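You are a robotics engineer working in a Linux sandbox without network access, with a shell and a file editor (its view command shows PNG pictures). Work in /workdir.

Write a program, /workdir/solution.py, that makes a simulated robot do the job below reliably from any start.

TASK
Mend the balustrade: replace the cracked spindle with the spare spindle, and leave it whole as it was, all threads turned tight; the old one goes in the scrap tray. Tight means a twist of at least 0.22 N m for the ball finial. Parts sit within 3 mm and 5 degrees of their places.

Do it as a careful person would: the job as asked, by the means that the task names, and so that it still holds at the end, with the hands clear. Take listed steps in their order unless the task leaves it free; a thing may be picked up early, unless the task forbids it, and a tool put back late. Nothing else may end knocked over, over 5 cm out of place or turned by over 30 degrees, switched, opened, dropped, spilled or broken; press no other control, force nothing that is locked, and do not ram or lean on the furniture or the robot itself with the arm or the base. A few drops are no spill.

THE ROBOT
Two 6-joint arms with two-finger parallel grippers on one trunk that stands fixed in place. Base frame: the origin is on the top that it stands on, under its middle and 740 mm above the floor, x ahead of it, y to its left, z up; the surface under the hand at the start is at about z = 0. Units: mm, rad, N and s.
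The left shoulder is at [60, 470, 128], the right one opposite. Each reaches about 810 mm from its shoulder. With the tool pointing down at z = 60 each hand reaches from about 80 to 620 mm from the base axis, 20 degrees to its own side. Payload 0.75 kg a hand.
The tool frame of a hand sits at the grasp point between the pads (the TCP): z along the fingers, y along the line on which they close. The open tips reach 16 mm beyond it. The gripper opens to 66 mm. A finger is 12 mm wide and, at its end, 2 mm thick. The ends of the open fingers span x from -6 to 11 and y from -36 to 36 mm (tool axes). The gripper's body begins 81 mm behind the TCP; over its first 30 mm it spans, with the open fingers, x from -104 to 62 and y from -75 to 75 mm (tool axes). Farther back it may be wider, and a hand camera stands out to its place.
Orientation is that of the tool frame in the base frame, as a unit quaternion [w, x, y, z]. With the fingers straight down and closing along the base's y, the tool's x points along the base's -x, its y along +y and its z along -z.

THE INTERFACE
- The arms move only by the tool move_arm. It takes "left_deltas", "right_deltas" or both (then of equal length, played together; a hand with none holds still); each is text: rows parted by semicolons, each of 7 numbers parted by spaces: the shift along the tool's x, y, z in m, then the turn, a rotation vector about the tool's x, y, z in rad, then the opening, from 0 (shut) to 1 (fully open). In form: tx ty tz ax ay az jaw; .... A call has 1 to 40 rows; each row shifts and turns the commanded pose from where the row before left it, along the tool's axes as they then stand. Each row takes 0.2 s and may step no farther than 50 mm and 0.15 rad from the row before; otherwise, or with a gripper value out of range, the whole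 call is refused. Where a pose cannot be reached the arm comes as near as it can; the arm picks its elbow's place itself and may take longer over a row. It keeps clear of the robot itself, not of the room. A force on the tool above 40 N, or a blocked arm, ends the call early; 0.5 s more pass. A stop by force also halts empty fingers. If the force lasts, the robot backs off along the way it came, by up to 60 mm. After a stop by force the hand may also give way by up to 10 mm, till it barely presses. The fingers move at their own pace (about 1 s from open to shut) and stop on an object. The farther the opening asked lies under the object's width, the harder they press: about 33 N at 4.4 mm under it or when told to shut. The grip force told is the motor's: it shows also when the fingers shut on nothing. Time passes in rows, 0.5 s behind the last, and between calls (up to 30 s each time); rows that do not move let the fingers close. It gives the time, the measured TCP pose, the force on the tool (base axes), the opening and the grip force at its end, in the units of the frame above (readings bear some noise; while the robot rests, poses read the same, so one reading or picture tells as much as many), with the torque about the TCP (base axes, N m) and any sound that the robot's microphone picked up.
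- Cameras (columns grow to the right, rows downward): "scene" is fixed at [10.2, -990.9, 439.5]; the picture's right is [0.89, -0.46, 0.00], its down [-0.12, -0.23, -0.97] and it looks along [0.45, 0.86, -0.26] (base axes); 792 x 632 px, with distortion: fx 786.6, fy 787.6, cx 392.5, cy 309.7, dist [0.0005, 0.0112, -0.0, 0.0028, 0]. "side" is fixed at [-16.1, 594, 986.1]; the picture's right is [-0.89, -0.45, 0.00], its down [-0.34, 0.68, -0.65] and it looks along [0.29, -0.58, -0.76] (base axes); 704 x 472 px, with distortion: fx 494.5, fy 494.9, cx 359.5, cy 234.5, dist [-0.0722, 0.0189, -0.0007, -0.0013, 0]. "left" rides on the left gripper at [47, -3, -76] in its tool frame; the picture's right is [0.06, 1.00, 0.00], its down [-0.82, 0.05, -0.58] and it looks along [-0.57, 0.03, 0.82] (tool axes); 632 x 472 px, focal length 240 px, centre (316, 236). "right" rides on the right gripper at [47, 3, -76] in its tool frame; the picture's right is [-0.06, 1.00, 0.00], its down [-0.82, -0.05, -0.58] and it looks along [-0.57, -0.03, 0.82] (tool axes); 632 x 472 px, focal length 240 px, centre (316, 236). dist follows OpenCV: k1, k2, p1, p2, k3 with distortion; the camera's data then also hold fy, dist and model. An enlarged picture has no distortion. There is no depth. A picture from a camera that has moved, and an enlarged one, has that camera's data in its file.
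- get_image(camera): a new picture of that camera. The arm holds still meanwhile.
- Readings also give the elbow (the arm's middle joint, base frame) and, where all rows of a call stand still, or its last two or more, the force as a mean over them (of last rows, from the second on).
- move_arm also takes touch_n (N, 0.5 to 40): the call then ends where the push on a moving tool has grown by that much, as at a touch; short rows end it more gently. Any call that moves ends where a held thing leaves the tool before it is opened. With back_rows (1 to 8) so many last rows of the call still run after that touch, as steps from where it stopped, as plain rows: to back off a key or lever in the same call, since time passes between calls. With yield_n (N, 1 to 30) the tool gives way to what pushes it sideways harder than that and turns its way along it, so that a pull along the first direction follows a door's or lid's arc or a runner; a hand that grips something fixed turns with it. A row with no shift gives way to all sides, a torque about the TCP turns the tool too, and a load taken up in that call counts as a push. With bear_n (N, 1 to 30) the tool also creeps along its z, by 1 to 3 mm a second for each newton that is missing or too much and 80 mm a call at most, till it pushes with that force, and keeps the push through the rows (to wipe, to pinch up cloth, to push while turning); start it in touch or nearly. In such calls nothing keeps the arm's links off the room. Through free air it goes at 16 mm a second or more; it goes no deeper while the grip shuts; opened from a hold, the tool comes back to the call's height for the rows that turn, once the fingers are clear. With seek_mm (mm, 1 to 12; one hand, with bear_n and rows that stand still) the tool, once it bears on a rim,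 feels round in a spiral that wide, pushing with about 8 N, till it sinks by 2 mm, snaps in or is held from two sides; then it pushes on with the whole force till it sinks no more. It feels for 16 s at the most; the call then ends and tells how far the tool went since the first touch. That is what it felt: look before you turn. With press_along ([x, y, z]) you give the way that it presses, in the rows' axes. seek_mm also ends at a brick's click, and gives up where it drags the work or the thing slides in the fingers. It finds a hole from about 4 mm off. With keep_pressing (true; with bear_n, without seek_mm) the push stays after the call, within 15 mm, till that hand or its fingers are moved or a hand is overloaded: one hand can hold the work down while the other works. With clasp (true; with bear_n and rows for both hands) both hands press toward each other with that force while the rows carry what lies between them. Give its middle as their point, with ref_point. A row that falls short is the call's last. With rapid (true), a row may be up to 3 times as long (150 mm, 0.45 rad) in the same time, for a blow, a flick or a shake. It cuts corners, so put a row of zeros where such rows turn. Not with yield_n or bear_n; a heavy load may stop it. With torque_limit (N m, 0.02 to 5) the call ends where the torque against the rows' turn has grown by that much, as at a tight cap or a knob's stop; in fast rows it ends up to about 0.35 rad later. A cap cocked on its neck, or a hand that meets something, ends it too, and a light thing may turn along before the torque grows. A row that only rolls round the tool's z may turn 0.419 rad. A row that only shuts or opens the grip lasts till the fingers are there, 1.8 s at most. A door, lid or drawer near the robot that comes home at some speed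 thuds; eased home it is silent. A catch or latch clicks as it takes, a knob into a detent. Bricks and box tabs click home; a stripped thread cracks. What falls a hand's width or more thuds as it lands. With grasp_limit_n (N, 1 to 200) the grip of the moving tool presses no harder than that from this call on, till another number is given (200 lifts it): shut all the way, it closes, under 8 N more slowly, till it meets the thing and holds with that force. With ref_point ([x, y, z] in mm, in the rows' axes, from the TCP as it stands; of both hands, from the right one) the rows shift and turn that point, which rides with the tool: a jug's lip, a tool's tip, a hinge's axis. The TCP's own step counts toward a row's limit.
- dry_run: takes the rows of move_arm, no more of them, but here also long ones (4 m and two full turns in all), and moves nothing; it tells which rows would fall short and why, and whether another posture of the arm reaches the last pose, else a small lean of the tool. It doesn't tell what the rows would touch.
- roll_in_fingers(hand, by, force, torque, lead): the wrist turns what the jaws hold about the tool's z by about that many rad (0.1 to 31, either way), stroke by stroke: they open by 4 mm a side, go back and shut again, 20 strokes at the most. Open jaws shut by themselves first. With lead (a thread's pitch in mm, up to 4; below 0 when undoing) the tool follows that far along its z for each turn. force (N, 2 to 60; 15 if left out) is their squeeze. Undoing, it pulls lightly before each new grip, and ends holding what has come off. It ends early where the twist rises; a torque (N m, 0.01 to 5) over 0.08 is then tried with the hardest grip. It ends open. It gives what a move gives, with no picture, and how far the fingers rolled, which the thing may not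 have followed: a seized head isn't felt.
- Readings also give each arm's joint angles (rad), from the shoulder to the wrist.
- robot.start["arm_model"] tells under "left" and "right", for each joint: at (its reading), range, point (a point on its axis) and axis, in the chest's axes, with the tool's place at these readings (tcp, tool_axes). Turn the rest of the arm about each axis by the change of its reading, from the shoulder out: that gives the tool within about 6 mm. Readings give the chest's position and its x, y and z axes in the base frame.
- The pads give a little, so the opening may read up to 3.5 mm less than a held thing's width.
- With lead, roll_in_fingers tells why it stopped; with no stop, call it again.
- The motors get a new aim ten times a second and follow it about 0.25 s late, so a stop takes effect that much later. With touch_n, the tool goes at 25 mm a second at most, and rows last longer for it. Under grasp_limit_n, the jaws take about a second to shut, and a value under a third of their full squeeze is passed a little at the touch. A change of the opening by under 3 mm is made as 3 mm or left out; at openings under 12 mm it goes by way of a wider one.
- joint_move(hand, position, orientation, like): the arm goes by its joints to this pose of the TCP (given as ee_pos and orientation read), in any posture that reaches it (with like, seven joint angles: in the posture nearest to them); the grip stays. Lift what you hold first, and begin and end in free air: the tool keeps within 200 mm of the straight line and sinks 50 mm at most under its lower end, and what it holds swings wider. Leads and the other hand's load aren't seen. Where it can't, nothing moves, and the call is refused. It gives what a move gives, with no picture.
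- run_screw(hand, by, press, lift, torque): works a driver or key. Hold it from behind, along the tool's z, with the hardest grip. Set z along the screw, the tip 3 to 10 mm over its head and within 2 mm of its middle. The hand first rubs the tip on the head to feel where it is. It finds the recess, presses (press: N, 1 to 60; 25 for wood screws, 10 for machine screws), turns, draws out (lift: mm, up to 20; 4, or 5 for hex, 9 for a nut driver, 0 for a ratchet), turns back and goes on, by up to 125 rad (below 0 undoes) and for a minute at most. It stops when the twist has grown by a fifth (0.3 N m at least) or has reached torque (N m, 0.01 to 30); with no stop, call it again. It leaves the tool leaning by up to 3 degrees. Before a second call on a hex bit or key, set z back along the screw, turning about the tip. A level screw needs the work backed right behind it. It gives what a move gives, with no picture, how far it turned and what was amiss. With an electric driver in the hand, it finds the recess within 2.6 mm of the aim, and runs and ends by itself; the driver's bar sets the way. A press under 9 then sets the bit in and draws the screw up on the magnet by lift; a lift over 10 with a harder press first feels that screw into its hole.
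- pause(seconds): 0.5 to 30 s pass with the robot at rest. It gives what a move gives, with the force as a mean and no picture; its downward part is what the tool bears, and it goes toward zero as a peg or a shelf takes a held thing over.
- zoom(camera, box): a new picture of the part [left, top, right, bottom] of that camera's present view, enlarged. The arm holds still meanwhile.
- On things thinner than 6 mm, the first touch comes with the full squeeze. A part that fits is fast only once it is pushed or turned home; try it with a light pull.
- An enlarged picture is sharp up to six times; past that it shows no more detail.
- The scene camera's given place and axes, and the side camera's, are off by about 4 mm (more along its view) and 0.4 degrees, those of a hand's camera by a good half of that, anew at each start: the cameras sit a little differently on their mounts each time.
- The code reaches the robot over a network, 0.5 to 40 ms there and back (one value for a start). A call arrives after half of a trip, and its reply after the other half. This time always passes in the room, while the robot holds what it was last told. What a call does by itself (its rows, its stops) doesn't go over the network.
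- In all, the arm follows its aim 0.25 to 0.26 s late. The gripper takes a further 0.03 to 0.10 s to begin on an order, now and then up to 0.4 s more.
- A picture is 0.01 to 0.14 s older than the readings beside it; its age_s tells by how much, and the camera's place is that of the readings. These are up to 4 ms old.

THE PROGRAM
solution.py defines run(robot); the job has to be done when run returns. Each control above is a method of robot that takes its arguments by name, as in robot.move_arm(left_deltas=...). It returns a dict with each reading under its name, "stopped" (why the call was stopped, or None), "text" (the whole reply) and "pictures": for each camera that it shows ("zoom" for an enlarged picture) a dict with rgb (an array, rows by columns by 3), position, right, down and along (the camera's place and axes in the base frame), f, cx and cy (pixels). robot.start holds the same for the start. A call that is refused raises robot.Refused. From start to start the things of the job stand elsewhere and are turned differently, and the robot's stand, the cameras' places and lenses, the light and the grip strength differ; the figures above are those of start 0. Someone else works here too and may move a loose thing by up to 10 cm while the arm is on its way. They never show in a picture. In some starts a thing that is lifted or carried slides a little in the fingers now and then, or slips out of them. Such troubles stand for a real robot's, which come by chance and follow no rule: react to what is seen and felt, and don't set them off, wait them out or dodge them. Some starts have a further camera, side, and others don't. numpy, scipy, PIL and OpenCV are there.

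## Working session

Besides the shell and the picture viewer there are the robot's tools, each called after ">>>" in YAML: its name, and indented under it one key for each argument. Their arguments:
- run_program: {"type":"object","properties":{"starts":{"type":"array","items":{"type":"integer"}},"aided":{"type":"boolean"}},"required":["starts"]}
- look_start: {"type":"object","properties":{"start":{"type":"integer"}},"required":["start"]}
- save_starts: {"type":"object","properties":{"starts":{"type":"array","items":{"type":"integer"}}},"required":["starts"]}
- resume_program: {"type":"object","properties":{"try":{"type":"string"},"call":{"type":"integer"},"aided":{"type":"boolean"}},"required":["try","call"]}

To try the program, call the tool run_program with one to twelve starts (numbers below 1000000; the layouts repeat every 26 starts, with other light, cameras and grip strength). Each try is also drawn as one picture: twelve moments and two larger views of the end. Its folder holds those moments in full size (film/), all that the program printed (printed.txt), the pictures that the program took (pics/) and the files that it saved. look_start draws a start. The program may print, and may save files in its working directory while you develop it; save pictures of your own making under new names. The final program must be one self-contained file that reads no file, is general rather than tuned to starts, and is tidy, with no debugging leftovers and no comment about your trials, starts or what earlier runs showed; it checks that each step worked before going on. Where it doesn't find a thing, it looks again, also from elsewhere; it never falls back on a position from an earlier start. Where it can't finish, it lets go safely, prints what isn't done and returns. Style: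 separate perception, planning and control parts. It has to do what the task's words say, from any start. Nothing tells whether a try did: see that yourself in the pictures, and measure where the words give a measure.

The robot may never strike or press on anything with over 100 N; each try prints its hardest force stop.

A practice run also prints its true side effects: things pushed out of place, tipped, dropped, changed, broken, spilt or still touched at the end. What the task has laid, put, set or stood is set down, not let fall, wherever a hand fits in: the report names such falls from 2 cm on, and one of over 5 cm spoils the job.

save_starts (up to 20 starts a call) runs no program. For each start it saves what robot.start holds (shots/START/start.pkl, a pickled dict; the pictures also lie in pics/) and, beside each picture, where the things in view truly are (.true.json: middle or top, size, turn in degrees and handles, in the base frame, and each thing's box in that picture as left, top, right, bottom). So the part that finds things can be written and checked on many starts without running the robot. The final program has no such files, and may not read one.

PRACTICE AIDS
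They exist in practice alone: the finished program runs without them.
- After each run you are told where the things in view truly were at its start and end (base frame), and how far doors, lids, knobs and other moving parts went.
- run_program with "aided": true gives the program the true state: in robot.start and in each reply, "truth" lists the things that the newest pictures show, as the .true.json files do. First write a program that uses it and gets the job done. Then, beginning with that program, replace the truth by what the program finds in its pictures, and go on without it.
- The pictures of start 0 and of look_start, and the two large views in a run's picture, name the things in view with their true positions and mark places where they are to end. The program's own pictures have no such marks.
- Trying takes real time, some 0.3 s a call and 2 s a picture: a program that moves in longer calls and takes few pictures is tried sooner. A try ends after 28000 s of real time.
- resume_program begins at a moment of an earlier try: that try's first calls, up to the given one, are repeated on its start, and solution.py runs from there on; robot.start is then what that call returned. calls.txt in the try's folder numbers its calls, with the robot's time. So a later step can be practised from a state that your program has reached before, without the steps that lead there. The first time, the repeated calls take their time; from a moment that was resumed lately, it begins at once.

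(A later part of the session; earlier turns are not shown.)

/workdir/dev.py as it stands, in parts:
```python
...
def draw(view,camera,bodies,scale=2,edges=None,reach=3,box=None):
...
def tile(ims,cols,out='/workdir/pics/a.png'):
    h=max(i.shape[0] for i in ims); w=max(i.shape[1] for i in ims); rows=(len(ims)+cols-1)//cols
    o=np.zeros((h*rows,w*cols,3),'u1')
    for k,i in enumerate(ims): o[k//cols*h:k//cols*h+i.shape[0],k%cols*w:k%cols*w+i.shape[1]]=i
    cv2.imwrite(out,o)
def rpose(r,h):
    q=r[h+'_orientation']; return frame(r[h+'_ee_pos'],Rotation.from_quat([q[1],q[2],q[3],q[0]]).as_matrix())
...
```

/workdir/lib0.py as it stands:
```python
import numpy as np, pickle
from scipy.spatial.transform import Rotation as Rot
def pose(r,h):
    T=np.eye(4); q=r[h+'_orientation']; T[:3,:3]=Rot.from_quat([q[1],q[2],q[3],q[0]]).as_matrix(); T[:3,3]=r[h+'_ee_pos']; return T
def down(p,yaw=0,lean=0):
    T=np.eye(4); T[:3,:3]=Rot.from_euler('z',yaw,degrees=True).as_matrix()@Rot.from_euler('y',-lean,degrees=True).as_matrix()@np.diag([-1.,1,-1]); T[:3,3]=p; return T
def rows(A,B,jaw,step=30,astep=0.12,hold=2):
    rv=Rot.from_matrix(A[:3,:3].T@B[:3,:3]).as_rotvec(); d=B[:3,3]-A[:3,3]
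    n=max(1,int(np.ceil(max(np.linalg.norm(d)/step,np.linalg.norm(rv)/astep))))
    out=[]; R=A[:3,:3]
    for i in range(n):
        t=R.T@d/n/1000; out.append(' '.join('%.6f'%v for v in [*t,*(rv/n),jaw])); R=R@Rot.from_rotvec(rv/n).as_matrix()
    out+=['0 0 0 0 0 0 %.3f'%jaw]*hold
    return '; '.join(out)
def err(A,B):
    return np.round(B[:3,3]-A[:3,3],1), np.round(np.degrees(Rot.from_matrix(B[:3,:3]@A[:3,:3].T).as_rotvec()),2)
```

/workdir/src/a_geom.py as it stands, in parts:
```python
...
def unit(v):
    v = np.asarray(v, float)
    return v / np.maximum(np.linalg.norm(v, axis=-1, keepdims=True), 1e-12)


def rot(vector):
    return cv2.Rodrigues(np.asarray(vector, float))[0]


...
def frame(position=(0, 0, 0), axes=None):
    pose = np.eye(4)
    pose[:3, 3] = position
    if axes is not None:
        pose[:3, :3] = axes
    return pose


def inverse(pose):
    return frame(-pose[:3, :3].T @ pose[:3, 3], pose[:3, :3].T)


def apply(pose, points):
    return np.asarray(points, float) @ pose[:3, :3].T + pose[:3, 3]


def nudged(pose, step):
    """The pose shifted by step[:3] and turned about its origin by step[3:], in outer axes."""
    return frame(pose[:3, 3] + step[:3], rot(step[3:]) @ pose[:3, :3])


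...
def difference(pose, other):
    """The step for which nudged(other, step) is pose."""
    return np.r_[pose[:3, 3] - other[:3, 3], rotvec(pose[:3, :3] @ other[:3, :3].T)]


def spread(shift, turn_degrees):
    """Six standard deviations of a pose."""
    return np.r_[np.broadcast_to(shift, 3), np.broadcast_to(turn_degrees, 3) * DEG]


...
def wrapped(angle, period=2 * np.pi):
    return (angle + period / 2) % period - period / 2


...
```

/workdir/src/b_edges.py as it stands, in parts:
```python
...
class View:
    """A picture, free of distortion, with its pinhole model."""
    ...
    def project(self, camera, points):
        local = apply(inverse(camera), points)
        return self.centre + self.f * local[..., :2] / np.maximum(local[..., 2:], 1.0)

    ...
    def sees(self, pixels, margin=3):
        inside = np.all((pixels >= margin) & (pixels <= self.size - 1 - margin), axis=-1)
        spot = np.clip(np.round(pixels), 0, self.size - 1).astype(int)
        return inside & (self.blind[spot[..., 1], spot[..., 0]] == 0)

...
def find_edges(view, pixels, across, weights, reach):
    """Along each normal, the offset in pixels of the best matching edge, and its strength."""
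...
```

```bash
cd /workdir; cat > src/d_kin.py <<'E'

class Kinematics:
    """One six-joint arm with a spherical wrist, built from the robot's own description of it."""
    JOINTS = [0, 1, 3, 4, 5, 6]

    def __init__(self, model, chest):
        self.limits = np.array(model['range'])[self.JOINTS]
        axes, points, pose = [], [], chest
        for joint in self.JOINTS:
            axis, point = unit(model['axis'][joint]), np.array(model['point'][joint])
            axes.append(pose[:3, :3] @ axis)
            points.append(apply(pose, point))
            back = rot(-axis * model['at'][joint])
            pose = pose @ frame(point - back @ point, back)
        self.axes, self.points = np.array(axes), np.array(points)
        self.home = pose @ frame(model['tcp'], Rotation.from_matrix(np.array(model['tool_axes']).T).as_matrix())
        self.shoulder = self.points[1]

    def chain(self, angles):
        """The tool's pose, and each joint's axis and a point on it."""
        turn, shift, axes, points = np.eye(3), np.zeros(3), [], []
        for axis, point, angle in zip(self.axes, self.points, angles):
            axes.append(turn @ axis)
            points.append(turn @ point + shift)
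            turn = turn @ rot(axis * angle)
            shift = points[-1] - turn @ point
        return frame(shift, turn) @ self.home, np.array(axes), np.array(points)

    def tool(self, angles):
        return self.chain(angles)[0]

    def jacobian(self, angles):
        pose, axes, points = self.chain(angles)
        return np.vstack([np.cross(axes, pose[:3, 3] - points).T, axes.T])

    def solve(self, pose, near):
        """The elbow-up joint angles for a pose, as near as may be to the given ones; None if out of reach."""
        upper, fore = self.points[2] - self.shoulder, np.linalg.norm(self.points[4] - self.points[2])
        wrist = apply(pose @ inverse(self.home), self.points[4]) - self.shoulder
        length, span = np.linalg.norm(upper), np.linalg.norm(wrist)
        if not 100 < span < length + fore - 1:
            return None
        crook = np.arctan2(upper[0], upper[2])
        rise = np.arccos((span ** 2 + length ** 2 - fore ** 2) / (2 * span * length))
        bend = np.arccos((span ** 2 - length ** 2 - fore ** 2) / (2 * fore * length))
        first = [np.arctan2(wrist[1], wrist[0]) * np.sign(self.axes[0, 2]),
                 np.arctan2(np.hypot(*wrist[:2]), wrist[2]) - rise - crook, bend + crook]
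        rest = self.tool([*first, 0, 0, 0])[:3, :3] @ self.home[:3, :3].T
        rest = rest.T @ pose[:3, :3] @ self.home[:3, :3].T
        roll, pitch = np.arctan2(rest[1, 2], rest[0, 2]), np.arccos(np.clip(rest[2, 2], -1, 1))
        spin = np.arctan2(rest[2, 1], -rest[2, 0])
        signs = np.sign(self.axes[3:] @ [0, 1, 1])
        options = [np.r_[first, signs * wrapped(np.array([roll + flip, side * pitch, spin + flip]))]
                   for flip, side in ((0, 1), (np.pi, -1))]
        best = min(options, key=lambda angles: abs(angles[3] - near[3]))
        return best if np.all((best >= self.limits[:, 0]) & (best <= self.limits[:, 1])) else None

E
cat > t3.py <<'E'
from dev import *
d=pickle.load(open('shots/0/start.pkl','rb'))
log=pickle.load(open('runs/004_start0/log.pkl','rb'))
K={h:Kinematics(d['arm_model'][h],frame([0,0,128])) for h in('left','right')}
np.set_printoptions(precision=3)
for h,r,p in log[::2]:
    q=np.array(r[h+'_joint angles'])[Kinematics.JOINTS]; s=K[h].solve(rpose(r,h),q)
    print(h,s-q,difference(K[h].tool(s),rpose(r,h)))
E
python3 t3.py
cat src/a_geom.py src/d_kin.py lib0.py > solution.py; cat >> solution.py <<'E'
def run(robot):
    r=robot.start; log=[]; mlog=[]
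    K={h:Kinematics(r['arm_model'][h],frame([0,0,128])) for h in('left','right')}
    C={h:pose(r,h) for h in ('left','right')}
    T={t['name']:t for t in r['truth']}
    bx,by,_=T['top rail']['centre']
    def path(h,poses,jaw,hold):
        nonlocal r
        A=C[h]; out=[]
        for B in poses:
            out+=rows(A,B,jaw,step=40,astep=0.14,hold=0).split('; '); A=B
        out+=['0 0 0 0 0 0 %.3f'%jaw]*hold
        for i in range(0,len(out),40): r=robot.move_arm(**{h+'_deltas':'; '.join(out[i:i+40])})
        C[h]=A
        q=K[h].solve(C[h],np.zeros(6)); qr=K[h].solve(pose(r,h),q)
        return q,qr
    def go(h,B,jaw=1,pic=True,dither=True,hold=2):
        q=K[h].solve(B,np.zeros(6))
        if q is None or q[2]<0.5 or q[4]>2.1: print('skip',np.round(B[:3,3])); return
        q,qr=path(h,[B],jaw,hold); e1=qr-q; e2=None
        if dither:
            w=np.array([0.008,0.012,0.018,0.02,0.02,0.02])
            ps=[]
            for a in (1.0,-0.8,0.6,-0.45,0.3,-0.15): ps+=[K[h].tool(q+w*a)@inverse(K[h].tool(q))@B]*2
            q,qr=path(h,ps+[B],jaw,1); e2=qr-q
            print(h,np.round(q,2),np.round(e1*1000),np.round(e2*1000),err(B,pose(r,h))[0],r['stopped'])
        mlog.append((h,q,e1,e2))
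        if pic:
            p=robot.get_image(camera=h)['pictures'][h]
            log.append((h,{k:v for k,v in r.items() if k not in('truth',)},p))
    for h,s in (('right',-1),('left',1)):
        y=by+145*s
        go(h,down([bx-10,y,310]))
        for jaw in (0.7,0.4,0.1): go(h,down([bx-10,y,310]),jaw,dither=False,hold=5)
        go(h,down([bx,y,240]))
        go(h,down([bx,y,240],-45*s))
        go(h,down([bx,y,240],-90*s))
        go(h,down([bx,y,240],-135*s))
        go(h,down([bx,y+60*s,260],-90*s))
        go(h,down([bx+20,y-70*s,240],20*s))
        go(h,down([bx+40,y-30*s,280],0,-15))
        go(h,down([bx-10,y-110*s,240],0))
        go(h,down([bx-20,y+20*s,250],-30*s,20))
        go(h,down([bx+10,y-100*s,250],-70*s,30))
        go(h,down([bx+10,y-160*s,250],-70*s,35))
        go(h,down([bx-10,y,310]))
        go(h,down([300,400*s,330]),pic=False)
    pickle.dump((log,mlog,{k:v for k,v in robot.start.items() if k!='pictures'}),open('log.pkl','wb'))
E
```

```text
right [ 0.001  0.     0.    -0.001  0.    -0.   ] [0.024 0.019 0.004 0.    0.    0.   ]
right [ 0.    -0.    -0.001  0.001  0.002  0.001] [-0.118  0.016  0.004  0.     0.     0.   ]
right [ 0.     0.     0.    -0.001 -0.    -0.   ] [-0.074  0.043  0.004  0.     0.     0.   ]
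right [ 0.001  0.001 -0.001 -0.002  0.001 -0.002] [ 0.041  0.008  0.004 -0.    -0.     0.   ]
right [ 0.    -0.002  0.    -0.001 -0.002 -0.   ] [-0.103  0.005  0.003  0.     0.     0.   ]
right [-0.    -0.001  0.002 -0.001 -0.001 -0.   ] [ 0.034  0.012  0.004  0.    -0.     0.   ]Traceback (most recent call last):
  File "/workdir/t3.py", line 8, in <module>
    print(h,s-q,difference(K[h].tool(s),rpose(r,h)))
            ~^~
TypeError: unsupported operand type(s) for -: 'NoneType' and 'float'
```

>>> run_program:
  starts: [1,3,9,12]
  aided: true

```text
start 1: the program ran to its end; ended at 148 s after 85 calls; force stops 0; side effects: none; picture: runs/005_start1/film.png
truly, at the start (base frame, mm): spindle middle [235.0, -13.0, 71.0], turned -90.0 degrees; spindle middle [235.0, -71.0, 71.0], turned -90.0 degrees; spare spindle middle [266.0, -418.0, 75.0], turned -51.0 degrees; spindle middle [235.0, -187.0, 71.0], turned -90.0 degrees; top rail middle [235.0, -100.0, 130.0], turned -90.0 degrees; ball finial middle [235.0, 45.0, 159.0], turned -90.0 degrees; ball finial middle [235.0, -245.0, 159.0], turned -90.0 degrees; cracked spindle middle [235.0, -129.0, 71.0], turned -90.0 degrees; gallery scrap top [235.0, 245.0, 4.0], turned -90.0 degrees; drilled block middle [266.0, -418.0, 13.0], turned -51.0 degrees; scrap tray middle [235.0, 245.0, 18.0], turned -90.0 degrees; leaflet middle [599.0, -423.0, 133.0], turned -94.0 degrees
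truly, at the end (base frame, mm): spindle middle [235.0, -13.0, 71.0], turned -90.0 degrees; spindle middle [235.0, -71.0, 71.0], turned -90.0 degrees; spare spindle middle [266.0, -418.0, 75.0], turned -51.0 degrees; spindle middle [235.0, -187.0, 71.0], turned -90.0 degrees; top rail middle [235.0, -100.0, 130.0], turned -90.0 degrees; ball finial middle [235.0, 45.0, 159.0], turned -90.0 degrees; ball finial middle [235.0, -245.0, 159.0], turned -90.0 degrees; cracked spindle middle [235.0, -129.0, 71.0], turned -90.0 degrees; gallery scrap top [235.0, 245.0, 4.0], turned -90.0 degrees; drilled block middle [266.0, -418.0, 13.0], turned -51.0 degrees; scrap tray middle [235.0, 245.0, 18.0], turned -90.0 degrees; leaflet middle [599.0, -423.0, 133.0], turned -94.0 degrees
2] [17.  8. -8. -4. -2.  5.] [11. -4.  7. -6. -5.  8.] [-1.6  0.6 -1.1] None
right [ 0.99 -0.02  1.55  0.    1.61  1.33] [-1. -1.  5. -8.  4. -1.] [ 3.  8. -6. -8.  1.  5.] [ 1.5  1.2 -1.1] None
right [0.76 0.04 1.37 0.19 1.92 0.81] [ 7. -2.  3. -3.  0. 12.] [ 2.  4. -6.  0.  3.  6.] [0.2 1.1 0.2] None
right [1.11 0.05 1.47 0.   1.62 1.11] [  0.  -1. -10.  -5.   2.  -4.] [ 7. 12. -3. -6. -1.  7.] [-0.3  2.5 -3.6] None
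right [ 1.06 -0.54  2.04 -0.18  1.34  0.55] [ 8.  8. -7. -7.  2. 12.] [ 4. -5. 11. -6. -7.  7.] [-0.4 -1.  -2. ] None
right [ 0.99 -0.27  1.88  0.13  1.03 -0.27] [ 2. -8. 11. -8.  8.  7.] [ -2.   3.  -2. -12.   2.  -2.] [ 2.7 -1.2 -0.9] None
right [ 1.09 -0.15  1.79  0.1   0.9  -0.17] [  5.  -2.   9. -14.  10.   4.] [ 0.  1.  6. -9.  0. -0.] [ 0.7 -1.5 -3.1] None
right [ 0.94 -0.23  1.55  0.    1.83  0.94] [13.  5. 11. -5. -2.  5.] [ 7. -1.  2. -7. -2.  3.] [-0.4  0.3 -0.5] None
right [ 0.28 -0.31  1.54  0.    1.9   0.28] [ -2. -29.  39.   3. -13.  -1.] [-10. -10.  14.   9.  -3.  -3.] [-2.5 -1.4 -1.6] None
left [1.2  0.49 0.58 0.   2.07 1.2 ] [  8. -19.  53. -14. -20.  -1.] [ 12.  10.  23. -18.  -7.   5.] [ -1.4  -2.5 -10.6] None
left [1.18 0.37 1.02 0.   1.75 1.18] [ 13.  26.  -1. -12.   9.  11.] [  3.  12.   8. -16.   3.  -2.] [ 1.7  1.2 -8.1] None
left [1.18 0.37 1.02 0.   1.75 0.39] [  3.  10.  11. -14.   5.  11.] [  4.  14.  -2. -16.   6.   1.] [ 1.3 -0.2 -6. ] None
left [ 1.18  0.37  1.02 -0.    1.75 -0.39] [  5.  14.  -2. -16.   7.  10.] [  4.  19.   9. -12.  -4.  -1.] [  1.   -1.2 -11.5] None
left [ 1.18  0.37  1.02 -0.    1.75 -1.18] [  4.  17.  11. -14.   0.  14.] [  5.  17.   0. -16.   4.   1.] [ 1.1 -0.6 -8.1] None
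left [ 1.12  0.17  1.25 -0.    1.73 -0.45] [ 12.  22.  -1. -15.   4.  -7.] [  7.   6.  18. -13.  -0.   2.] [-1.   1.9 -7.6] None
skip [255. -25. 240.]
skip [275.  15. 280.]
skip [225. -65. 240.]
left [ 1.32  0.08  1.44 -0.25  1.38  0.81] [  5.  17.   4. -12.   4.  -0.] [  6.  17.   1. -15.   3.   5.] [ 0.8 -1.4 -7.2] None
left [ 1.23  0.35  1.11 -0.01  1.16  0.01] [ 12.  -2.  26. -23.   4.  12.] [  4.  14.   6. -18.   4.   1.] [  0.8   0.3 -10.7] None
left [ 1.27  0.54  0.84 -0.03  1.16  0.06] [  1. -15.  57. -11. -21.  -7.] [  5.   8.  20. -13.  -4.  -1.] [ -0.8   0.4 -12.3] None
left [1.2  0.49 0.58 0.   2.07 1.2 ] [  9.  29.   3. -13.   4.  -7.] [  9.  18.  22. -15. -15.   2.] [  0.5  -5.1 -14.1] None
left [ 0.28 -0.31  1.54  0.    1.9   0.28] [20. -6. 10. -6. -2. 16.] [ 8.  0.  1. -7. -2.  2.] [ 0.  -0.7 -0.4] None

start 3: the program ran to its end; ended at 152 s after 88 calls; force stops 0; side effects: none; picture: runs/005_start3/film.png
truly, at the start (base frame, mm): spindle middle [285.0, 87.0, 71.0], turned -90.0 degrees; spindle middle [285.0, 29.0, 71.0], turned -90.0 degrees; spare spindle middle [348.0, -303.0, 75.0], turned -123.0 degrees; spindle middle [285.0, -87.0, 71.0], turned -90.0 degrees; top rail middle [285.0, 0.0, 130.0], turned -90.0 degrees; ball finial middle [285.0, 145.0, 159.0], turned -90.0 degrees; ball finial middle [285.0, -145.0, 159.0], turned -90.0 degrees; cracked spindle middle [285.0, -29.0, 71.0], turned -90.0 degrees; gallery scrap top [285.0, 345.0, 4.0], turned -90.0 degrees; drilled block middle [348.0, -303.0, 13.0], turned -123.0 degrees; scrap tray middle [285.0, 345.0, 18.0], turned -90.0 degrees
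truly, at the end (base frame, mm): spindle middle [285.0, 87.0, 71.0], turned -90.0 degrees; spindle middle [285.0, 29.0, 71.0], turned -90.0 degrees; spare spindle middle [348.0, -303.0, 75.0], turned -123.0 degrees; spindle middle [285.0, -87.0, 71.0], turned -90.0 degrees; top rail middle [285.0, 0.0, 130.0], turned -90.0 degrees; ball finial middle [285.0, 145.0, 159.0], turned -90.0 degrees; ball finial middle [285.0, -145.0, 159.0], turned -90.0 degrees; cracked spindle middle [285.0, -29.0, 71.0], turned -90.0 degrees; gallery scrap top [285.0, 345.0, 4.0], turned -90.0 degrees; scrap tray middle [285.0, 345.0, 18.0], turned -90.0 degrees; drilled block middle [348.0, -303.0, 13.0], turned -123.0 degrees
 -0.    1.67 -0.71] [ 1. 11. -5.  6. -2. -5.] [-5. -4. 10.  6. -9. -6.] [ 0.2 -0.8 -1.7] None
right [1.02 0.39 0.98 0.   1.76 1.36] [-9. -9. 12.  5. -4. -5.] [ 2.  0.  6.  2. -0. -1.] [-1.6  0.2 -1.7] None
skip [ 325. -115.  280.]
right [1.11 0.5  0.82 0.   1.83 1.11] [ -6.   5. -11.   2.   7.   2.] [ -1.  13. -13.  -5.   4.  -4.] [ 2.2  1.5 -2.9] None
right [ 1.08 -0.17  1.73 -0.19  1.29  0.58] [7. 3. 1. 3. 4. 2.] [-0. -6.  8. -1. -2.  6.] [-0.6 -1.9 -0.5] None
right [ 1.03  0.09  1.47  0.11  1.07 -0.23] [ 4. -7.  6. -0.  9.  5.] [ 1. -2.  2. -3.  5. -1.] [-1.  -1.3 -0.6] None
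right [ 1.09  0.23  1.32  0.09  0.99 -0.16] [-43. -12.   9.  -0.  11.   5.] [-42.  -4.  -7.  -1.   2.  10.] [ 20.6 -10.2   4.6] None
right [0.99 0.15 1.1  0.   1.89 0.99] [ 2. 13.  7.  1. -0. -5.] [-1.  2.  5.  1. -1. -2.] [ 0.  0. -2.] None
right [ 0.28 -0.31  1.55  0.    1.9   0.28] [-11.   2.   8.  15. -10.  -8.] [-13.   1.   6.  12.  -3. -11.] [ 0.5 -0.9 -1.8] None
left [0.99 0.15 1.1  0.   1.89 0.99] [-1. 10. -1.  2. -1.  2.] [-1. -2.  6.  4. -6. -4.] [-0.2 -0.3 -0.8] None
left [0.96 0.12 1.38 0.   1.64 0.96] [ 8. 12. -2.  2. -1. 13.] [ 1.  3. -1.  5. -6.  5.] [ 0.  -2.2 -1.1] None
left [ 0.97  0.12  1.38 -0.    1.64  0.18] [ 0.  3.  2.  6. -4.  7.] [ 1.  3. -1.  2.  2. -1.] [-0.6 -0.6 -0.8] None
left [ 0.97  0.12  1.38 -0.    1.64 -0.61] [ 1.  3.  4.  2. -6.  8.] [-1. -1.  7. -0. -5. -1.] [ 0.   0.4 -1.4] None
left [ 0.97  0.12  1.38 -0.    1.64 -1.39] [-1. -2.  7.  0. -7.  9.] [-2.  4.  2.  4. -5. -3.] [ 0.7 -0.8 -2. ] None
left [ 0.87 -0.03  1.51 -0.    1.67 -0.7 ] [ 2.  7. -0.  4. -3. -8.] [-2. -4.  7.  6. -6. -1.] [-0.9  0.2 -0.7] None
left [1.02 0.4  0.98 0.   1.76 1.36] [-2. -4.  4.  1.  3. -5.] [  0.   0. -11.   3.  10.   2.] [-0.8 -0.1  3.1] None
skip [325. 115. 280.]
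left [1.11 0.5  0.82 0.   1.83 1.11] [ 3. -2.  1.  0.  5. 13.] [ 4. 13. -4. -3. -4.  1.] [-0.1 -3.1 -5.4] None
left [ 1.08 -0.17  1.73 -0.19  1.29  0.58] [11.  2. 10. -0. -6. 17.] [ 4. -7.  6.  0. -0.  1.] [-2.1  0.9  0.5] None
left [ 1.03  0.09  1.47  0.11  1.07 -0.23] [ 5. -7. 11. -2.  4.  5.] [  5.   9.   0. -10.  -2.   9.] [ 0.1 -1.4 -4.4] None
left [ 1.09  0.23  1.32  0.09  0.99 -0.16] [  2. -10.   7.  -3.  13.   4.] [-1.  2.  5.  1. -4. -1.] [ 0.4  0.  -2.7] None
left [0.99 0.15 1.1  0.   1.89 0.99] [ 1.  4. 20. -2. -7. -7.] [ 0. -4. 17.  0. -6.  3.] [-0.9  1.  -3.3] None
left [ 0.28 -0.31  1.54 -0.    1.9   0.28] [-25.  -3.   1.  16.  -3. -16.] [-20.  -3.   9.  20.  -5. -14.] [-0.1  1.3 -1.9] None

start 9: the program ran to its end; ended at 155 s after 88 calls; force stops 0; side effects: none; picture: runs/005_start9/film.png
truly, at the start (base frame, mm): spindle middle [285.0, 37.0, 71.0], turned -90.0 degrees; spindle middle [285.0, -21.0, 71.0], turned -90.0 degrees; spare spindle middle [339.0, -344.0, 75.0], turned -87.0 degrees; spindle middle [285.0, -137.0, 71.0], turned -90.0 degrees; top rail middle [285.0, -50.0, 130.0], turned -90.0 degrees; ball finial middle [285.0, 95.0, 159.0], turned -90.0 degrees; ball finial middle [285.0, -195.0, 159.0], turned -90.0 degrees; cracked spindle middle [285.0, -79.0, 71.0], turned -90.0 degrees; gallery scrap top [285.0, 295.0, 4.0], turned -90.0 degrees; drilled block middle [339.0, -344.0, 13.0], turned -87.0 degrees; scrap tray middle [285.0, 295.0, 18.0], turned -90.0 degrees
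truly, at the end (base frame, mm): spindle middle [285.0, 37.0, 71.0], turned -90.0 degrees; spindle middle [285.0, -21.0, 71.0], turned -90.0 degrees; spare spindle middle [339.0, -344.0, 75.0], turned -87.0 degrees; spindle middle [285.0, -137.0, 71.0], turned -90.0 degrees; top rail middle [285.0, -50.0, 130.0], turned -90.0 degrees; ball finial middle [285.0, 95.0, 159.0], turned -90.0 degrees; ball finial middle [285.0, -195.0, 159.0], turned -90.0 degrees; cracked spindle middle [285.0, -79.0, 71.0], turned -90.0 degrees; gallery scrap top [285.0, 295.0, 4.0], turned -90.0 degrees; drilled block middle [339.0, -344.0, 13.0], turned -87.0 degrees; scrap tray middle [285.0, 295.0, 18.0], turned -90.0 degrees; leaflet middle [660.0, -379.0, 133.0], turned -79.0 degrees
 -1.6] None
right [0.95 0.22 1.24 0.   1.68 1.3 ] [-5. -1.  6.  2.  1. -4.] [-2. 10. -3.  0.  2. -3.] [ 1.4  0.6 -3.4] None
right [0.77 0.32 0.99 0.2  2.02 0.84] [1. 0. 1. 3. 3. 7.] [ -5.   6. -13.  -1.   9.   0.] [ 2.2 -1.2  1. ] None
right [1.06 0.29 1.14 0.   1.71 1.06] [ -3.  10. -17.   2.   4.  -5.] [ 1. 12. -2. -1. -4.  7.] [ 1.1  2.1 -4.8] None
right [ 0.99 -0.31  1.86 -0.16  1.28  0.48] [ 9. 11. -5. -6.  0. 18.] [ 3. -1. -0. -2.  7.  6.] [-1.1 -0.8  0. ] None
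right [ 0.95 -0.05  1.64  0.16  1.04 -0.32] [ 5. -2.  7. -3.  4.  7.] [-1.  4.  3. -5. -1.  1.] [ 1.1 -0.7 -3.1] None
right [ 1.03  0.07  1.53  0.13  0.94 -0.24] [-6. -4.  7.  2. 11. -8.] [-2.  7.  3. -0.  4. -5.] [ 0.7 -0.8 -5. ] None
right [0.91 0.   1.29 0.   1.85 0.91] [ 4.  7.  3.  3.  2. -1.] [-1.  3. -1.  1.  4.  1.] [ 0.2 -0.2 -0.7] None
right [ 0.28 -0.31  1.55  0.    1.9   0.28] [ 3.  5. -2. 11. -2.  8.] [-12.  -2.   7.  11.  -6.  -3.] [ 0.3 -1.  -1.4] None
left [1.05 0.34 0.82 0.   1.98 1.05] [  5.   1.  18. -12.  -0.  -3.] [  8.   6.   8. -16.   3.   2.] [-0.5 -0.2 -4.9] None
left [1.03 0.28 1.16 0.   1.7  1.03] [  6.  24.   1. -10.  -0.   1.] [  4.  14.   4. -11.   8.   0.] [ 0.1  0.9 -7.2] None
left [1.03 0.28 1.16 0.   1.7  0.24] [  4.  14.   3. -15.  -1.   8.] [  4.  15.   2. -15.   4.  -1.] [ 1.2  0.  -7.1] None
left [ 1.03  0.28  1.16 -0.    1.7  -0.54] [  5.  14.   2. -17.  -0.   8.] [  7.  14.   4. -13.  -2.   5.] [ 0.2 -1.3 -7. ] None
left [ 1.03  0.28  1.16 -0.    1.7  -1.33] [  5.  13.   4. -13.   6.  13.] [  5.  13.   7. -14.   6.   2.] [-0.1  0.9 -8. ] None
left [ 0.95  0.1   1.34 -0.    1.7  -0.62] [ 11.  18.  -3. -15.   3.  -5.] [ 10.   9.   7. -10.  -3.   7.] [-1.2 -1.5 -5.7] None
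left [1.07 0.65 0.56 0.   1.94 1.42] [ -1.   7.   6. -14.   6.  -7.] [  7.  20.   0. -14.   5.  -4.] [ -0.2  -1.3 -10.1] None
skip [325.  65. 280.]
skip [275. -15. 240.]
left [ 1.14 -0.02  1.57 -0.21  1.32  0.64] [  7.  21.  -6. -14.  14.  13.] [ 11.   8.  10. -13.   3.   6.] [-2.1  0.3 -6.4] None
left [ 1.09  0.25  1.26  0.08  1.12 -0.15] [ 16.   1.  17. -23.  10.  19.] [  6.  12.   6. -18.   9.   5.] [-0.6  1.  -9.5] None
left [ 1.14  0.4   1.06  0.05  1.07 -0.09] [  2.   9.   3. -11.  19.  -4.] [  4.  18.   1. -14.   3.   4.] [  0.7  -1.3 -11.5] None
left [1.05 0.34 0.82 0.   1.98 1.05] [ 12.  28.   1. -19.   9. -10.] [  6.  24.  -5. -15.  10.   2.] [ 1.3 -2.2 -8.8] None
left [ 0.28 -0.31  1.54  0.    1.9   0.28] [13.  2. -3. -9.  2. 14.] [ 5. -2.  4. -5.  2. -1.] [-1.3  0.1 -0.5] None

start 12: the program ran to its end; ended at 155 s after 88 calls; force stops 0; side effects: none; picture: runs/005_start12/film.png
truly, at the start (base frame, mm): spindle middle [285.0, 37.0, 71.0], turned -90.0 degrees; spindle middle [285.0, -21.0, 71.0], turned -90.0 degrees; spare spindle middle [278.0, -359.0, 75.0], turned -57.0 degrees; spindle middle [285.0, -137.0, 71.0], turned -90.0 degrees; top rail middle [285.0, -50.0, 130.0], turned -90.0 degrees; ball finial middle [285.0, 95.0, 159.0], turned -90.0 degrees; ball finial middle [285.0, -195.0, 159.0], turned -90.0 degrees; cracked spindle middle [285.0, -79.0, 71.0], turned -90.0 degrees; gallery scrap top [285.0, 295.0, 4.0], turned -90.0 degrees; drilled block middle [278.0, -359.0, 13.0], turned -57.0 degrees; scrap tray middle [285.0, 295.0, 18.0], turned -90.0 degrees
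truly, at the end (base frame, mm): spindle middle [285.0, 37.0, 71.0], turned -90.0 degrees; spindle middle [285.0, -21.0, 71.0], turned -90.0 degrees; spare spindle middle [278.0, -359.0, 75.0], turned -57.0 degrees; spindle middle [285.0, -137.0, 71.0], turned -90.0 degrees; top rail middle [285.0, -50.0, 130.0], turned -90.0 degrees; ball finial middle [285.0, 95.0, 159.0], turned -90.0 degrees; ball finial middle [285.0, -195.0, 159.0], turned -90.0 degrees; cracked spindle middle [285.0, -79.0, 71.0], turned -90.0 degrees; gallery scrap top [285.0, 295.0, 4.0], turned -90.0 degrees; drilled block middle [278.0, -359.0, 13.0], turned -57.0 degrees; scrap tray middle [285.0, 295.0, 18.0], turned -90.0 degrees
.24 0.   1.68 1.3 ] [-1. -6.  9. -3. -2. -3.] [ -0.   2. -10.  -2.   2.   2.] [1.3 0.9 2. ] None
right [0.77 0.32 0.99 0.2  2.02 0.84] [  5.   2. -11.  -4.  12.  13.] [ -1.   6. -11.   3.   4.   7.] [1.1 0.9 0.7] None
right [1.06 0.29 1.14 0.   1.71 1.06] [ -4.  15. -17.   2.   7. -12.] [ 2. 15. -7. -5.  0.  3.] [ 1.4  2.3 -4.7] None
right [ 0.99 -0.31  1.86 -0.16  1.28  0.48] [12.  3.  5. -4. -2. 17.] [ 0.  3.  2. -5. -2.  1.] [ 0.9 -0.2 -1.6] None
right [ 0.95 -0.05  1.64  0.16  1.04 -0.32] [ -0. -16.  24.  -3.   1.   4.] [ 1. -5.  3. -6. -3.  5.] [ 0.2 -1.1  1.2] None
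right [ 1.03  0.07  1.53  0.13  0.94 -0.24] [-1. -4. 11. -2.  8. -6.] [  2.   3.   7. -10.   5.   9.] [-0.6 -1.6 -4.9] None
right [0.91 0.   1.29 0.   1.85 0.91] [ 8.  5. 14. -3. -6. -3.] [ 0.  3.  4. -2.  2.  4.] [ 0.1 -0.3 -2.2] None
right [ 0.28 -0.31  1.54  0.    1.9   0.28] [-13.   6. -10.   9.   5.  -8.] [-13.   0.   5.  11.  -4.  -6.] [ 0.6 -1.1 -1.4] None
left [1.05 0.34 0.82 0.   1.98 1.05] [ 13.  -8.  27. -14.  -4.   3.] [  9.  14.  -7. -13.   2.  -1.] [ 0.2 -3.  -4.2] None
left [1.03 0.28 1.16 0.   1.7  1.03] [ 11.  39. -23. -11.  10.  10.] [  5.  25.  -6. -15.  -3.   3.] [ 2.8 -3.2 -9.4] None
left [1.03 0.28 1.16 0.   1.7  0.24] [  5.  25.   0. -12.   2.  11.] [  7.  23.  -9. -12.  10.   5.] [ 0.6 -2.  -7.4] None
left [ 1.03  0.28  1.16 -0.    1.7  -0.54] [  6.  24.  -9. -15.   6.  15.] [ -1.  19. -12. -11.   8.   1.] [ 3.4 -0.9 -4.9] None
left [ 1.03  0.28  1.16 -0.    1.7  -1.33] [  3.  21.  -6. -15.   1.  10.] [  4.  20.  -5. -15.   3.  -1.] [ 2.3 -1.3 -7.1] None
left [ 0.95  0.1   1.34 -0.    1.7  -0.62] [ 11.  26.  -8. -13.   0.  -2.] [  1.  12.   8. -13.  -0.  -0.] [ 1.8  0.9 -7.3] None
left [1.07 0.64 0.56 0.   1.94 1.42] [  1.  33. -41. -14.  23.  -4.] [  6.  34. -23. -16.  16.  -2.] [  1.4  -2.2 -10.7] None
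skip [325.  65. 280.]
skip [275. -15. 240.]
left [ 1.14 -0.02  1.57 -0.21  1.32  0.64] [  5.  19.  -1. -12.   8.  14.] [  3.  14.   0. -10.  13.   3.] [ 0.3  0.9 -6. ] None
left [ 1.09  0.25  1.26  0.08  1.12 -0.15] [ 12.   7.   4. -21.   9.  18.] [  4.  19.   5. -15.   6.   2.] [  0.6   0.  -12.6] None
left [ 1.14  0.4   1.06  0.05  1.07 -0.09] [  3.   8.  -0. -13.  19.   2.] [  4.  15.  -4. -17.   6.   1.] [ 1.1 -1.  -8. ] None
left [1.05 0.34 0.82 0.   1.98 1.05] [ 13.  26. -12. -14.   8.  -0.] [  5.  26. -10. -14.   2.   0.] [ 2.7 -4.4 -8.7] None
left [ 0.28 -0.31  1.55  0.    1.9   0.28] [ 9. 16. -9. -5. -2.  9.] [ 5.  5.  2. -2.  2.  3.] [ 0.  -1.1 -1.7] None
```

```bash
cd /workdir; cat > t4.py <<'E'
from dev import *
from scipy.sparse import lil_matrix
M=pickle.load(open('mounts.pkl','rb'))
groups=[]
for s in (1,3,9,12):
    log,_,_=pickle.load(open(f'runs/005_start{s}/log.pkl','rb'))
    for h in ('right','left'):
        L=[(View(p),r[h+'_finger_gap']) for hh,r,p in log if hh==h][:4]; groups.append((h,L))
for s in range(14,40):
    d=pickle.load(open(f'shots/{s}/start.pkl','rb'))
    for h in ('right','left'): groups.append((h,[(View(d['pictures'][h]),d[h+'_finger_gap'])]))
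# lines: two end points each, finger at +y ; inside hint
L0=np.array([[[10.5,0,12],[0,0,12]],[[-1.5,0,8],[-8,0,-52]],[[12,2,10],[24,17,-30]]],float)
inside=np.array([6,4,-10.])
def samples(L,gap):
    P=[];I=[];D=[];K=[]
    for side in(-1,1):
        f=np.array([1,side,1.]); o=np.array([0,side*gap/2,0])
        for k,(a,b) in enumerate(L):
            t=np.linspace(0.15,0.85,5) if k==0 else np.linspace(0.05,0.95,20)
            P.append((a+np.outer(t,b-a))*f+o); D.append(np.tile((b-a)*f,(len(t),1))); I.append(np.tile(inside*f+o,(len(t),1))); K+= [k]*len(t)
    return np.vstack(P),np.vstack(D),np.vstack(I),np.array(K)
def pe(v,cam,L,gap):
    P,D,I,K=samples(L,gap); p=v.project(cam,P); d=unit(v.project(cam,P+0.01*D)-p); n=d[:,::-1]*[1,-1]
    n*=np.sign(np.sum(n*(p-v.project(cam,I)),1))[:,None]
    return p,n,K
sig=spread(1.5,0.15); X=np.zeros((len(groups),6)); L=L0.copy()
for it,reach in enumerate((20,20,14,10,6,4,3)):
    obs=[]
    for g,(h,vs) in enumerate(groups):
        for v,gap in vs:
            p,n,K=pe(v,nudged(M[h],X[g]*sig),L,gap); off,st=find_edges(v,p,n,np.tile([0,0,-1.],(len(p),1)),reach)
            ok=(st>0.45)&v.sees(p)&((K!=0)|(gap>40))
            obs.append((g,v,gap,p+n*off[:,None],n,ok,K))
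    def res(x):
        Lx=x[:18].reshape(3,2,3); Xx=x[18:].reshape(-1,6); out=[]
        for g,v,gap,t,n,ok,K in obs:
            P=samples(Lx,gap)[0]; r=np.sum((v.project(nudged(M[groups[g][0]],Xx[g]*sig),P)-t)*n,1)[ok]; w=max(0.5,reach/5); out.append(np.sign(r)*np.sqrt(np.log1p((r/w)**2))*1.0)
        return np.concatenate(out+[x[18:],(x[:18]-L0.ravel())/10])
    x=np.r_[L.ravel(),X.ravel()]; n=len(res(x)); S=lil_matrix((n,len(x))); S[:,:18]=1; k=0
    for g,v,gap,t,nn,ok,K in obs: S[k:k+ok.sum(),18+6*g:24+6*g]=1; k+=ok.sum()
    for i in range(len(x)-18): S[k+i,18+i]=1
    s=least_squares(res,x,jac_sparsity=S,max_nfev=12,diff_step=None,x_scale=1.0); L=s.x[:18].reshape(3,2,3); X=s.x[18:].reshape(-1,6)
    print(reach,s.cost/n,L.round(2).tolist())
print((X*sig).mean(0),(X*sig).std(0)*[1,1,1,57,57,57]); print(np.c_[X*sig*[1,1,1,57,57,57]][:8])
pickle.dump((L,X*sig),open('fing.pkl','wb'))
ims=[]
for g in (0,3):
  h,vs=groups[g]
  for v,gap in vs[:3]:
    def E(v,cam,b):
        p,n,K=pe(v,cam,L,gap); return None,None,p,n,np.tile([0,0,-1.],(len(p),1))
    ims.append(draw(v,nudged(M[h],X[g]*sig),None,1,E))
tile(ims,3)
E
time python3 t4.py
```

```text
20 0.03436492150898326 [[[30.0, -0.11, 14.3], [19.94, -0.15, 14.24]], [[-5.6, 0.29, -20.19], [-20.35, 4.08, -66.95]], [[18.56, 14.87, -17.28], [24.38, 29.86, -46.43]]]
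20 0.1848122622521848 [[[11.65, -2.71, 26.29], [1.18, -1.39, 28.89]], [[-4.97, 1.21, 14.8], [-29.53, 8.38, -66.09]], [[18.53, 20.45, -30.95], [33.14, 52.99, -89.72]]]
14 0.13165705050027163 [[[8.27, -7.51, 19.42], [6.21, 2.91, 20.62]], [[-10.67, 2.75, -13.43], [-28.24, 7.71, -59.26]], [[6.19, -0.29, 9.26], [38.84, 7.24, -25.3]]]
10 0.19304164601623255 [[[8.89, -0.56, 12.91], [9.43, 1.4, 15.48]], [[-1.13, -0.16, 14.3], [-29.43, 8.05, -63.0]], [[63.76, 13.84, -49.27], [16.56, -4.65, -13.61]]]
6 0.15207210685268496 [[[7.85, -1.94, 12.9], [6.97, -16.06, -11.54]], [[-5.08, 1.14, 4.69], [-27.23, 7.32, -56.54]], [[3.36, -9.25, -1.93], [18.86, -2.99, -14.09]]]
4 0.10461043529678497 [[[14.79, -0.72, 12.69], [5.62, -2.89, 13.44]], [[-1.05, -0.03, 15.69], [-27.74, 7.43, -58.3]], [[6.83, -2.82, 2.31], [34.35, 4.75, -24.44]]]
3 0.14352959867067974 [[[12.39, 0.21, 17.25], [2.32, 0.86, 19.99]], [[-2.04, 0.23, 12.56], [-27.85, 7.47, -58.37]], [[12.43, -0.22, -1.46], [34.61, 3.49, -26.39]]]
[ 0.  -0.1  0.   0.  -0.   0. ] [2.05 1.23 1.65 0.11 0.06 0.08]
[[ 1.82  0.48 -3.91  0.12 -0.07 -0.09]
 [-0.25 -0.83  0.98 -0.25  0.08  0.25]
 [-0.35  0.88  2.53  0.12  0.06  0.08]
 [ 1.88  0.19 -2.79  0.15  0.03 -0.13]
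 [-0.08 -0.26 -0.92  0.26  0.08 -0.  ]
 [ 0.22 -2.08  1.29 -0.18  0.07  0.11]
 [-1.76  1.16  0.27  0.05 -0.12 -0.12]
 [-0.32  1.32  2.69 -0.04  0.08 -0.12]]
real	0m28.236s
user	0m27.859s
sys	0m0.480s
```

View /workdir/pics/a.png

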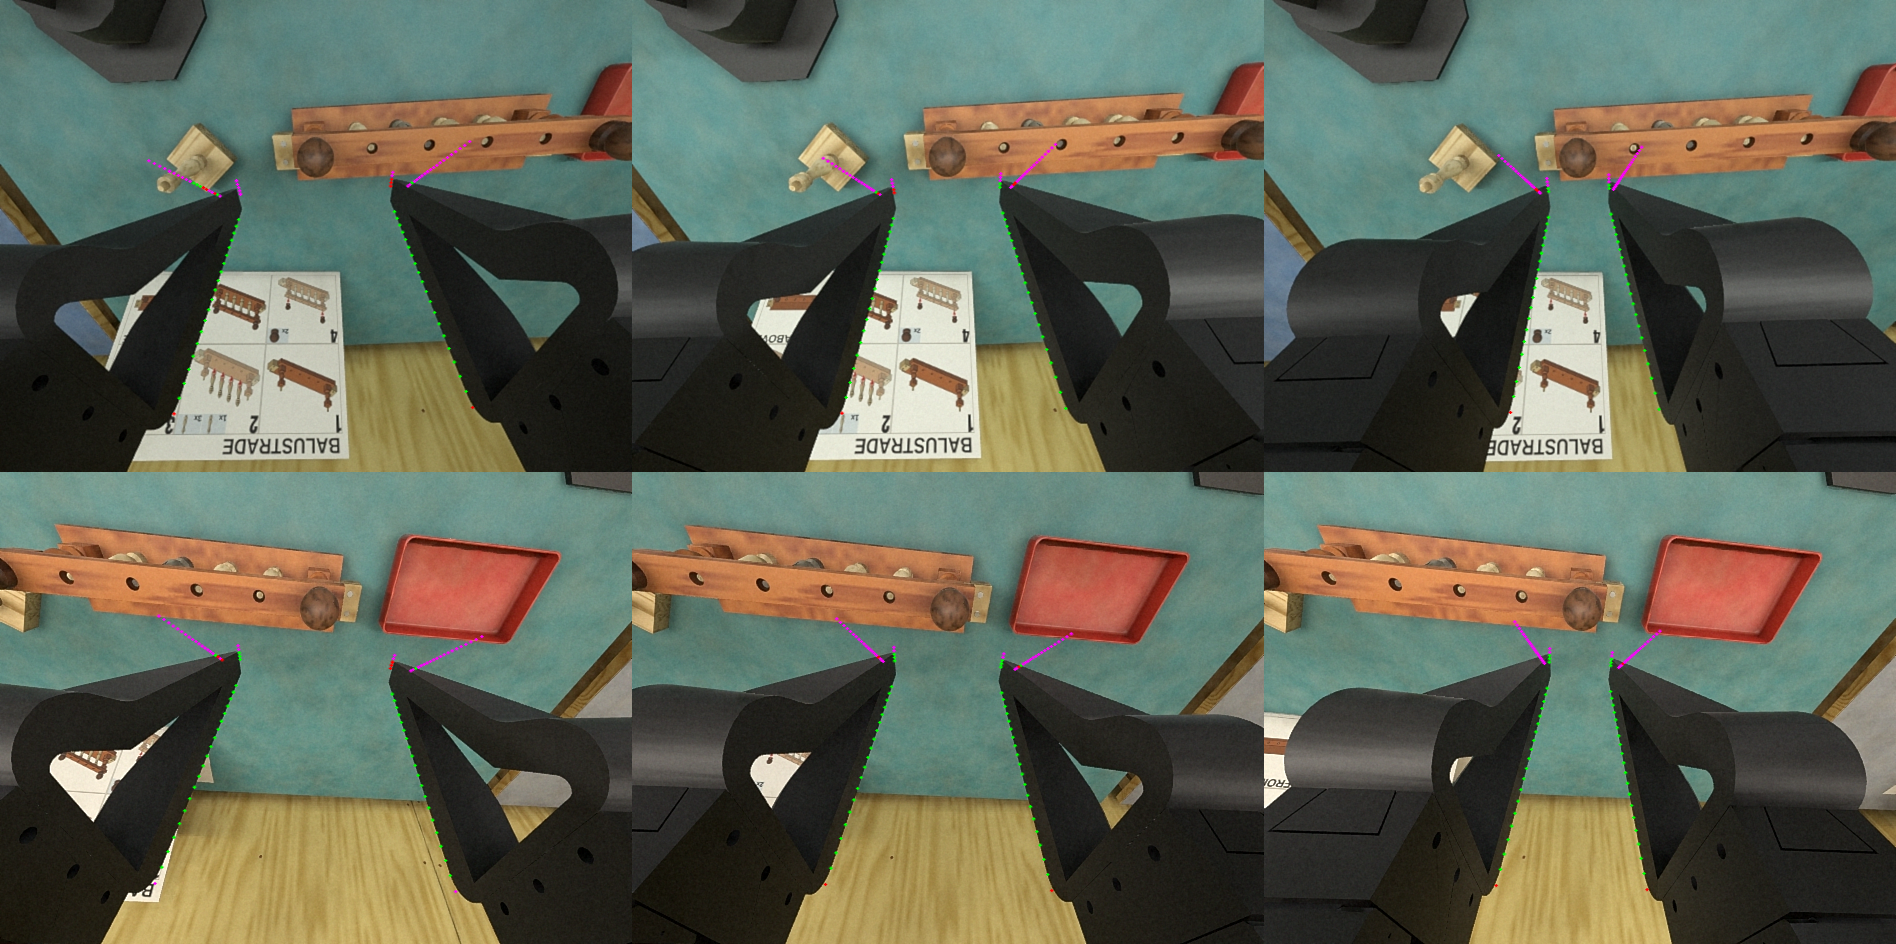

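```bash
cd /workdir; python3 - <<'E'
import re
s=open('t4.py').read()
s=s.replace("L0=np.array([[[10.5,0,12],[0,0,12]],[[-1.5,0,8],[-8,0,-52]],[[12,2,10],[24,17,-30]]],float)",
"L0=np.array([[[8,0,14],[-2,0,14]],[[-2.04,0.23,12],[-24,6.5,-48]],[[9,2.5,11],[20,17,-24]]],float)\nPS=np.array([[[.01,1,3],[.01,1,3]],[[5,5,.01],[5,5,.01]],[[5,5,.01],[5,5,.01]]]).ravel()")
s=s.replace("(x[:18]-L0.ravel())/10","(x[:18]-L0.ravel())/PS")
s=s.replace("(20,20,14,10,6,4,3)","(25,20,14,10,6,4,3,3)").replace("max_nfev=12","max_nfev=25").replace("x_scale=1.0","x_scale='jac'")
open('t4.py','w').write(s)
E
time python3 t4.py
```

```text
25 0.03167612932513428 [[[8.0, -0.02, 15.28], [-2.0, 0.04, 14.73]], [[-2.47, 0.42, 12.0], [-24.33, 6.52, -48.0]], [[9.63, 3.81, 11.0], [16.35, 21.16, -24.0]]]
20 0.03063600286326231 [[[8.0, 0.0, 15.04], [-2.0, -0.02, 14.98]], [[-2.37, 0.37, 12.0], [-23.97, 6.36, -48.0]], [[9.5, 3.6, 11.0], [16.56, 18.78, -24.0]]]
14 0.03075829622588122 [[[8.0, 0.04, 15.06], [-2.0, -0.03, 14.93]], [[-2.38, 0.37, 12.0], [-23.98, 6.36, -48.0]], [[9.5, 3.62, 11.0], [16.5, 19.06, -24.0]]]
10 0.031962386700918125 [[[8.0, 0.09, 15.18], [-2.0, -0.01, 14.96]], [[-2.4, 0.38, 12.0], [-23.96, 6.34, -48.0]], [[9.49, 3.68, 11.0], [16.5, 19.08, -24.0]]]
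6 0.0395224008908173 [[[8.0, 0.16, 15.39], [-2.0, 0.01, 15.03]], [[-2.39, 0.38, 12.0], [-23.98, 6.35, -48.0]], [[9.49, 3.68, 11.0], [16.49, 19.09, -24.0]]]
4 0.05067384910293618 [[[8.0, 0.19, 15.48], [-2.0, -0.02, 14.94]], [[-2.37, 0.37, 12.0], [-24.0, 6.36, -48.0]], [[9.49, 3.7, 11.0], [16.5, 19.06, -24.0]]]
3 0.06185625074391068 [[[8.0, 0.2, 15.5], [-2.0, -0.05, 14.86]], [[-2.34, 0.36, 12.0], [-24.0, 6.36, -48.0]], [[9.48, 3.72, 11.0], [16.5, 19.04, -24.0]]]
3 0.06226827788387535 [[[8.0, 0.2, 15.49], [-2.0, -0.05, 14.85]], [[-2.34, 0.36, 12.0], [-24.0, 6.36, -48.0]], [[9.48, 3.72, 11.0], [16.5, 19.03, -24.0]]]
[ 0.01 -0.08 -0.01  0.   -0.    0.  ] [1.94 1.27 2.41 0.12 0.08 0.15]
[[ 1.89  0.72 -3.43  0.15 -0.06  0.09]
 [-0.24 -0.81  1.41 -0.24  0.16  0.25]
 [-0.23  1.25  3.54  0.17  0.11  0.36]
 [ 1.74 -0.04 -3.6   0.14  0.07 -0.31]
 [-0.07 -0.19 -0.59  0.29  0.19  0.04]
 [ 0.17 -2.32  1.09 -0.21  0.05 -0.08]
 [-1.61  1.28  1.04  0.06 -0.16 -0.01]
 [-0.29  1.19  2.88 -0.06  0.06 -0.22]]
real	0m18.016s
user	0m17.845s
sys	0m0.336s
```

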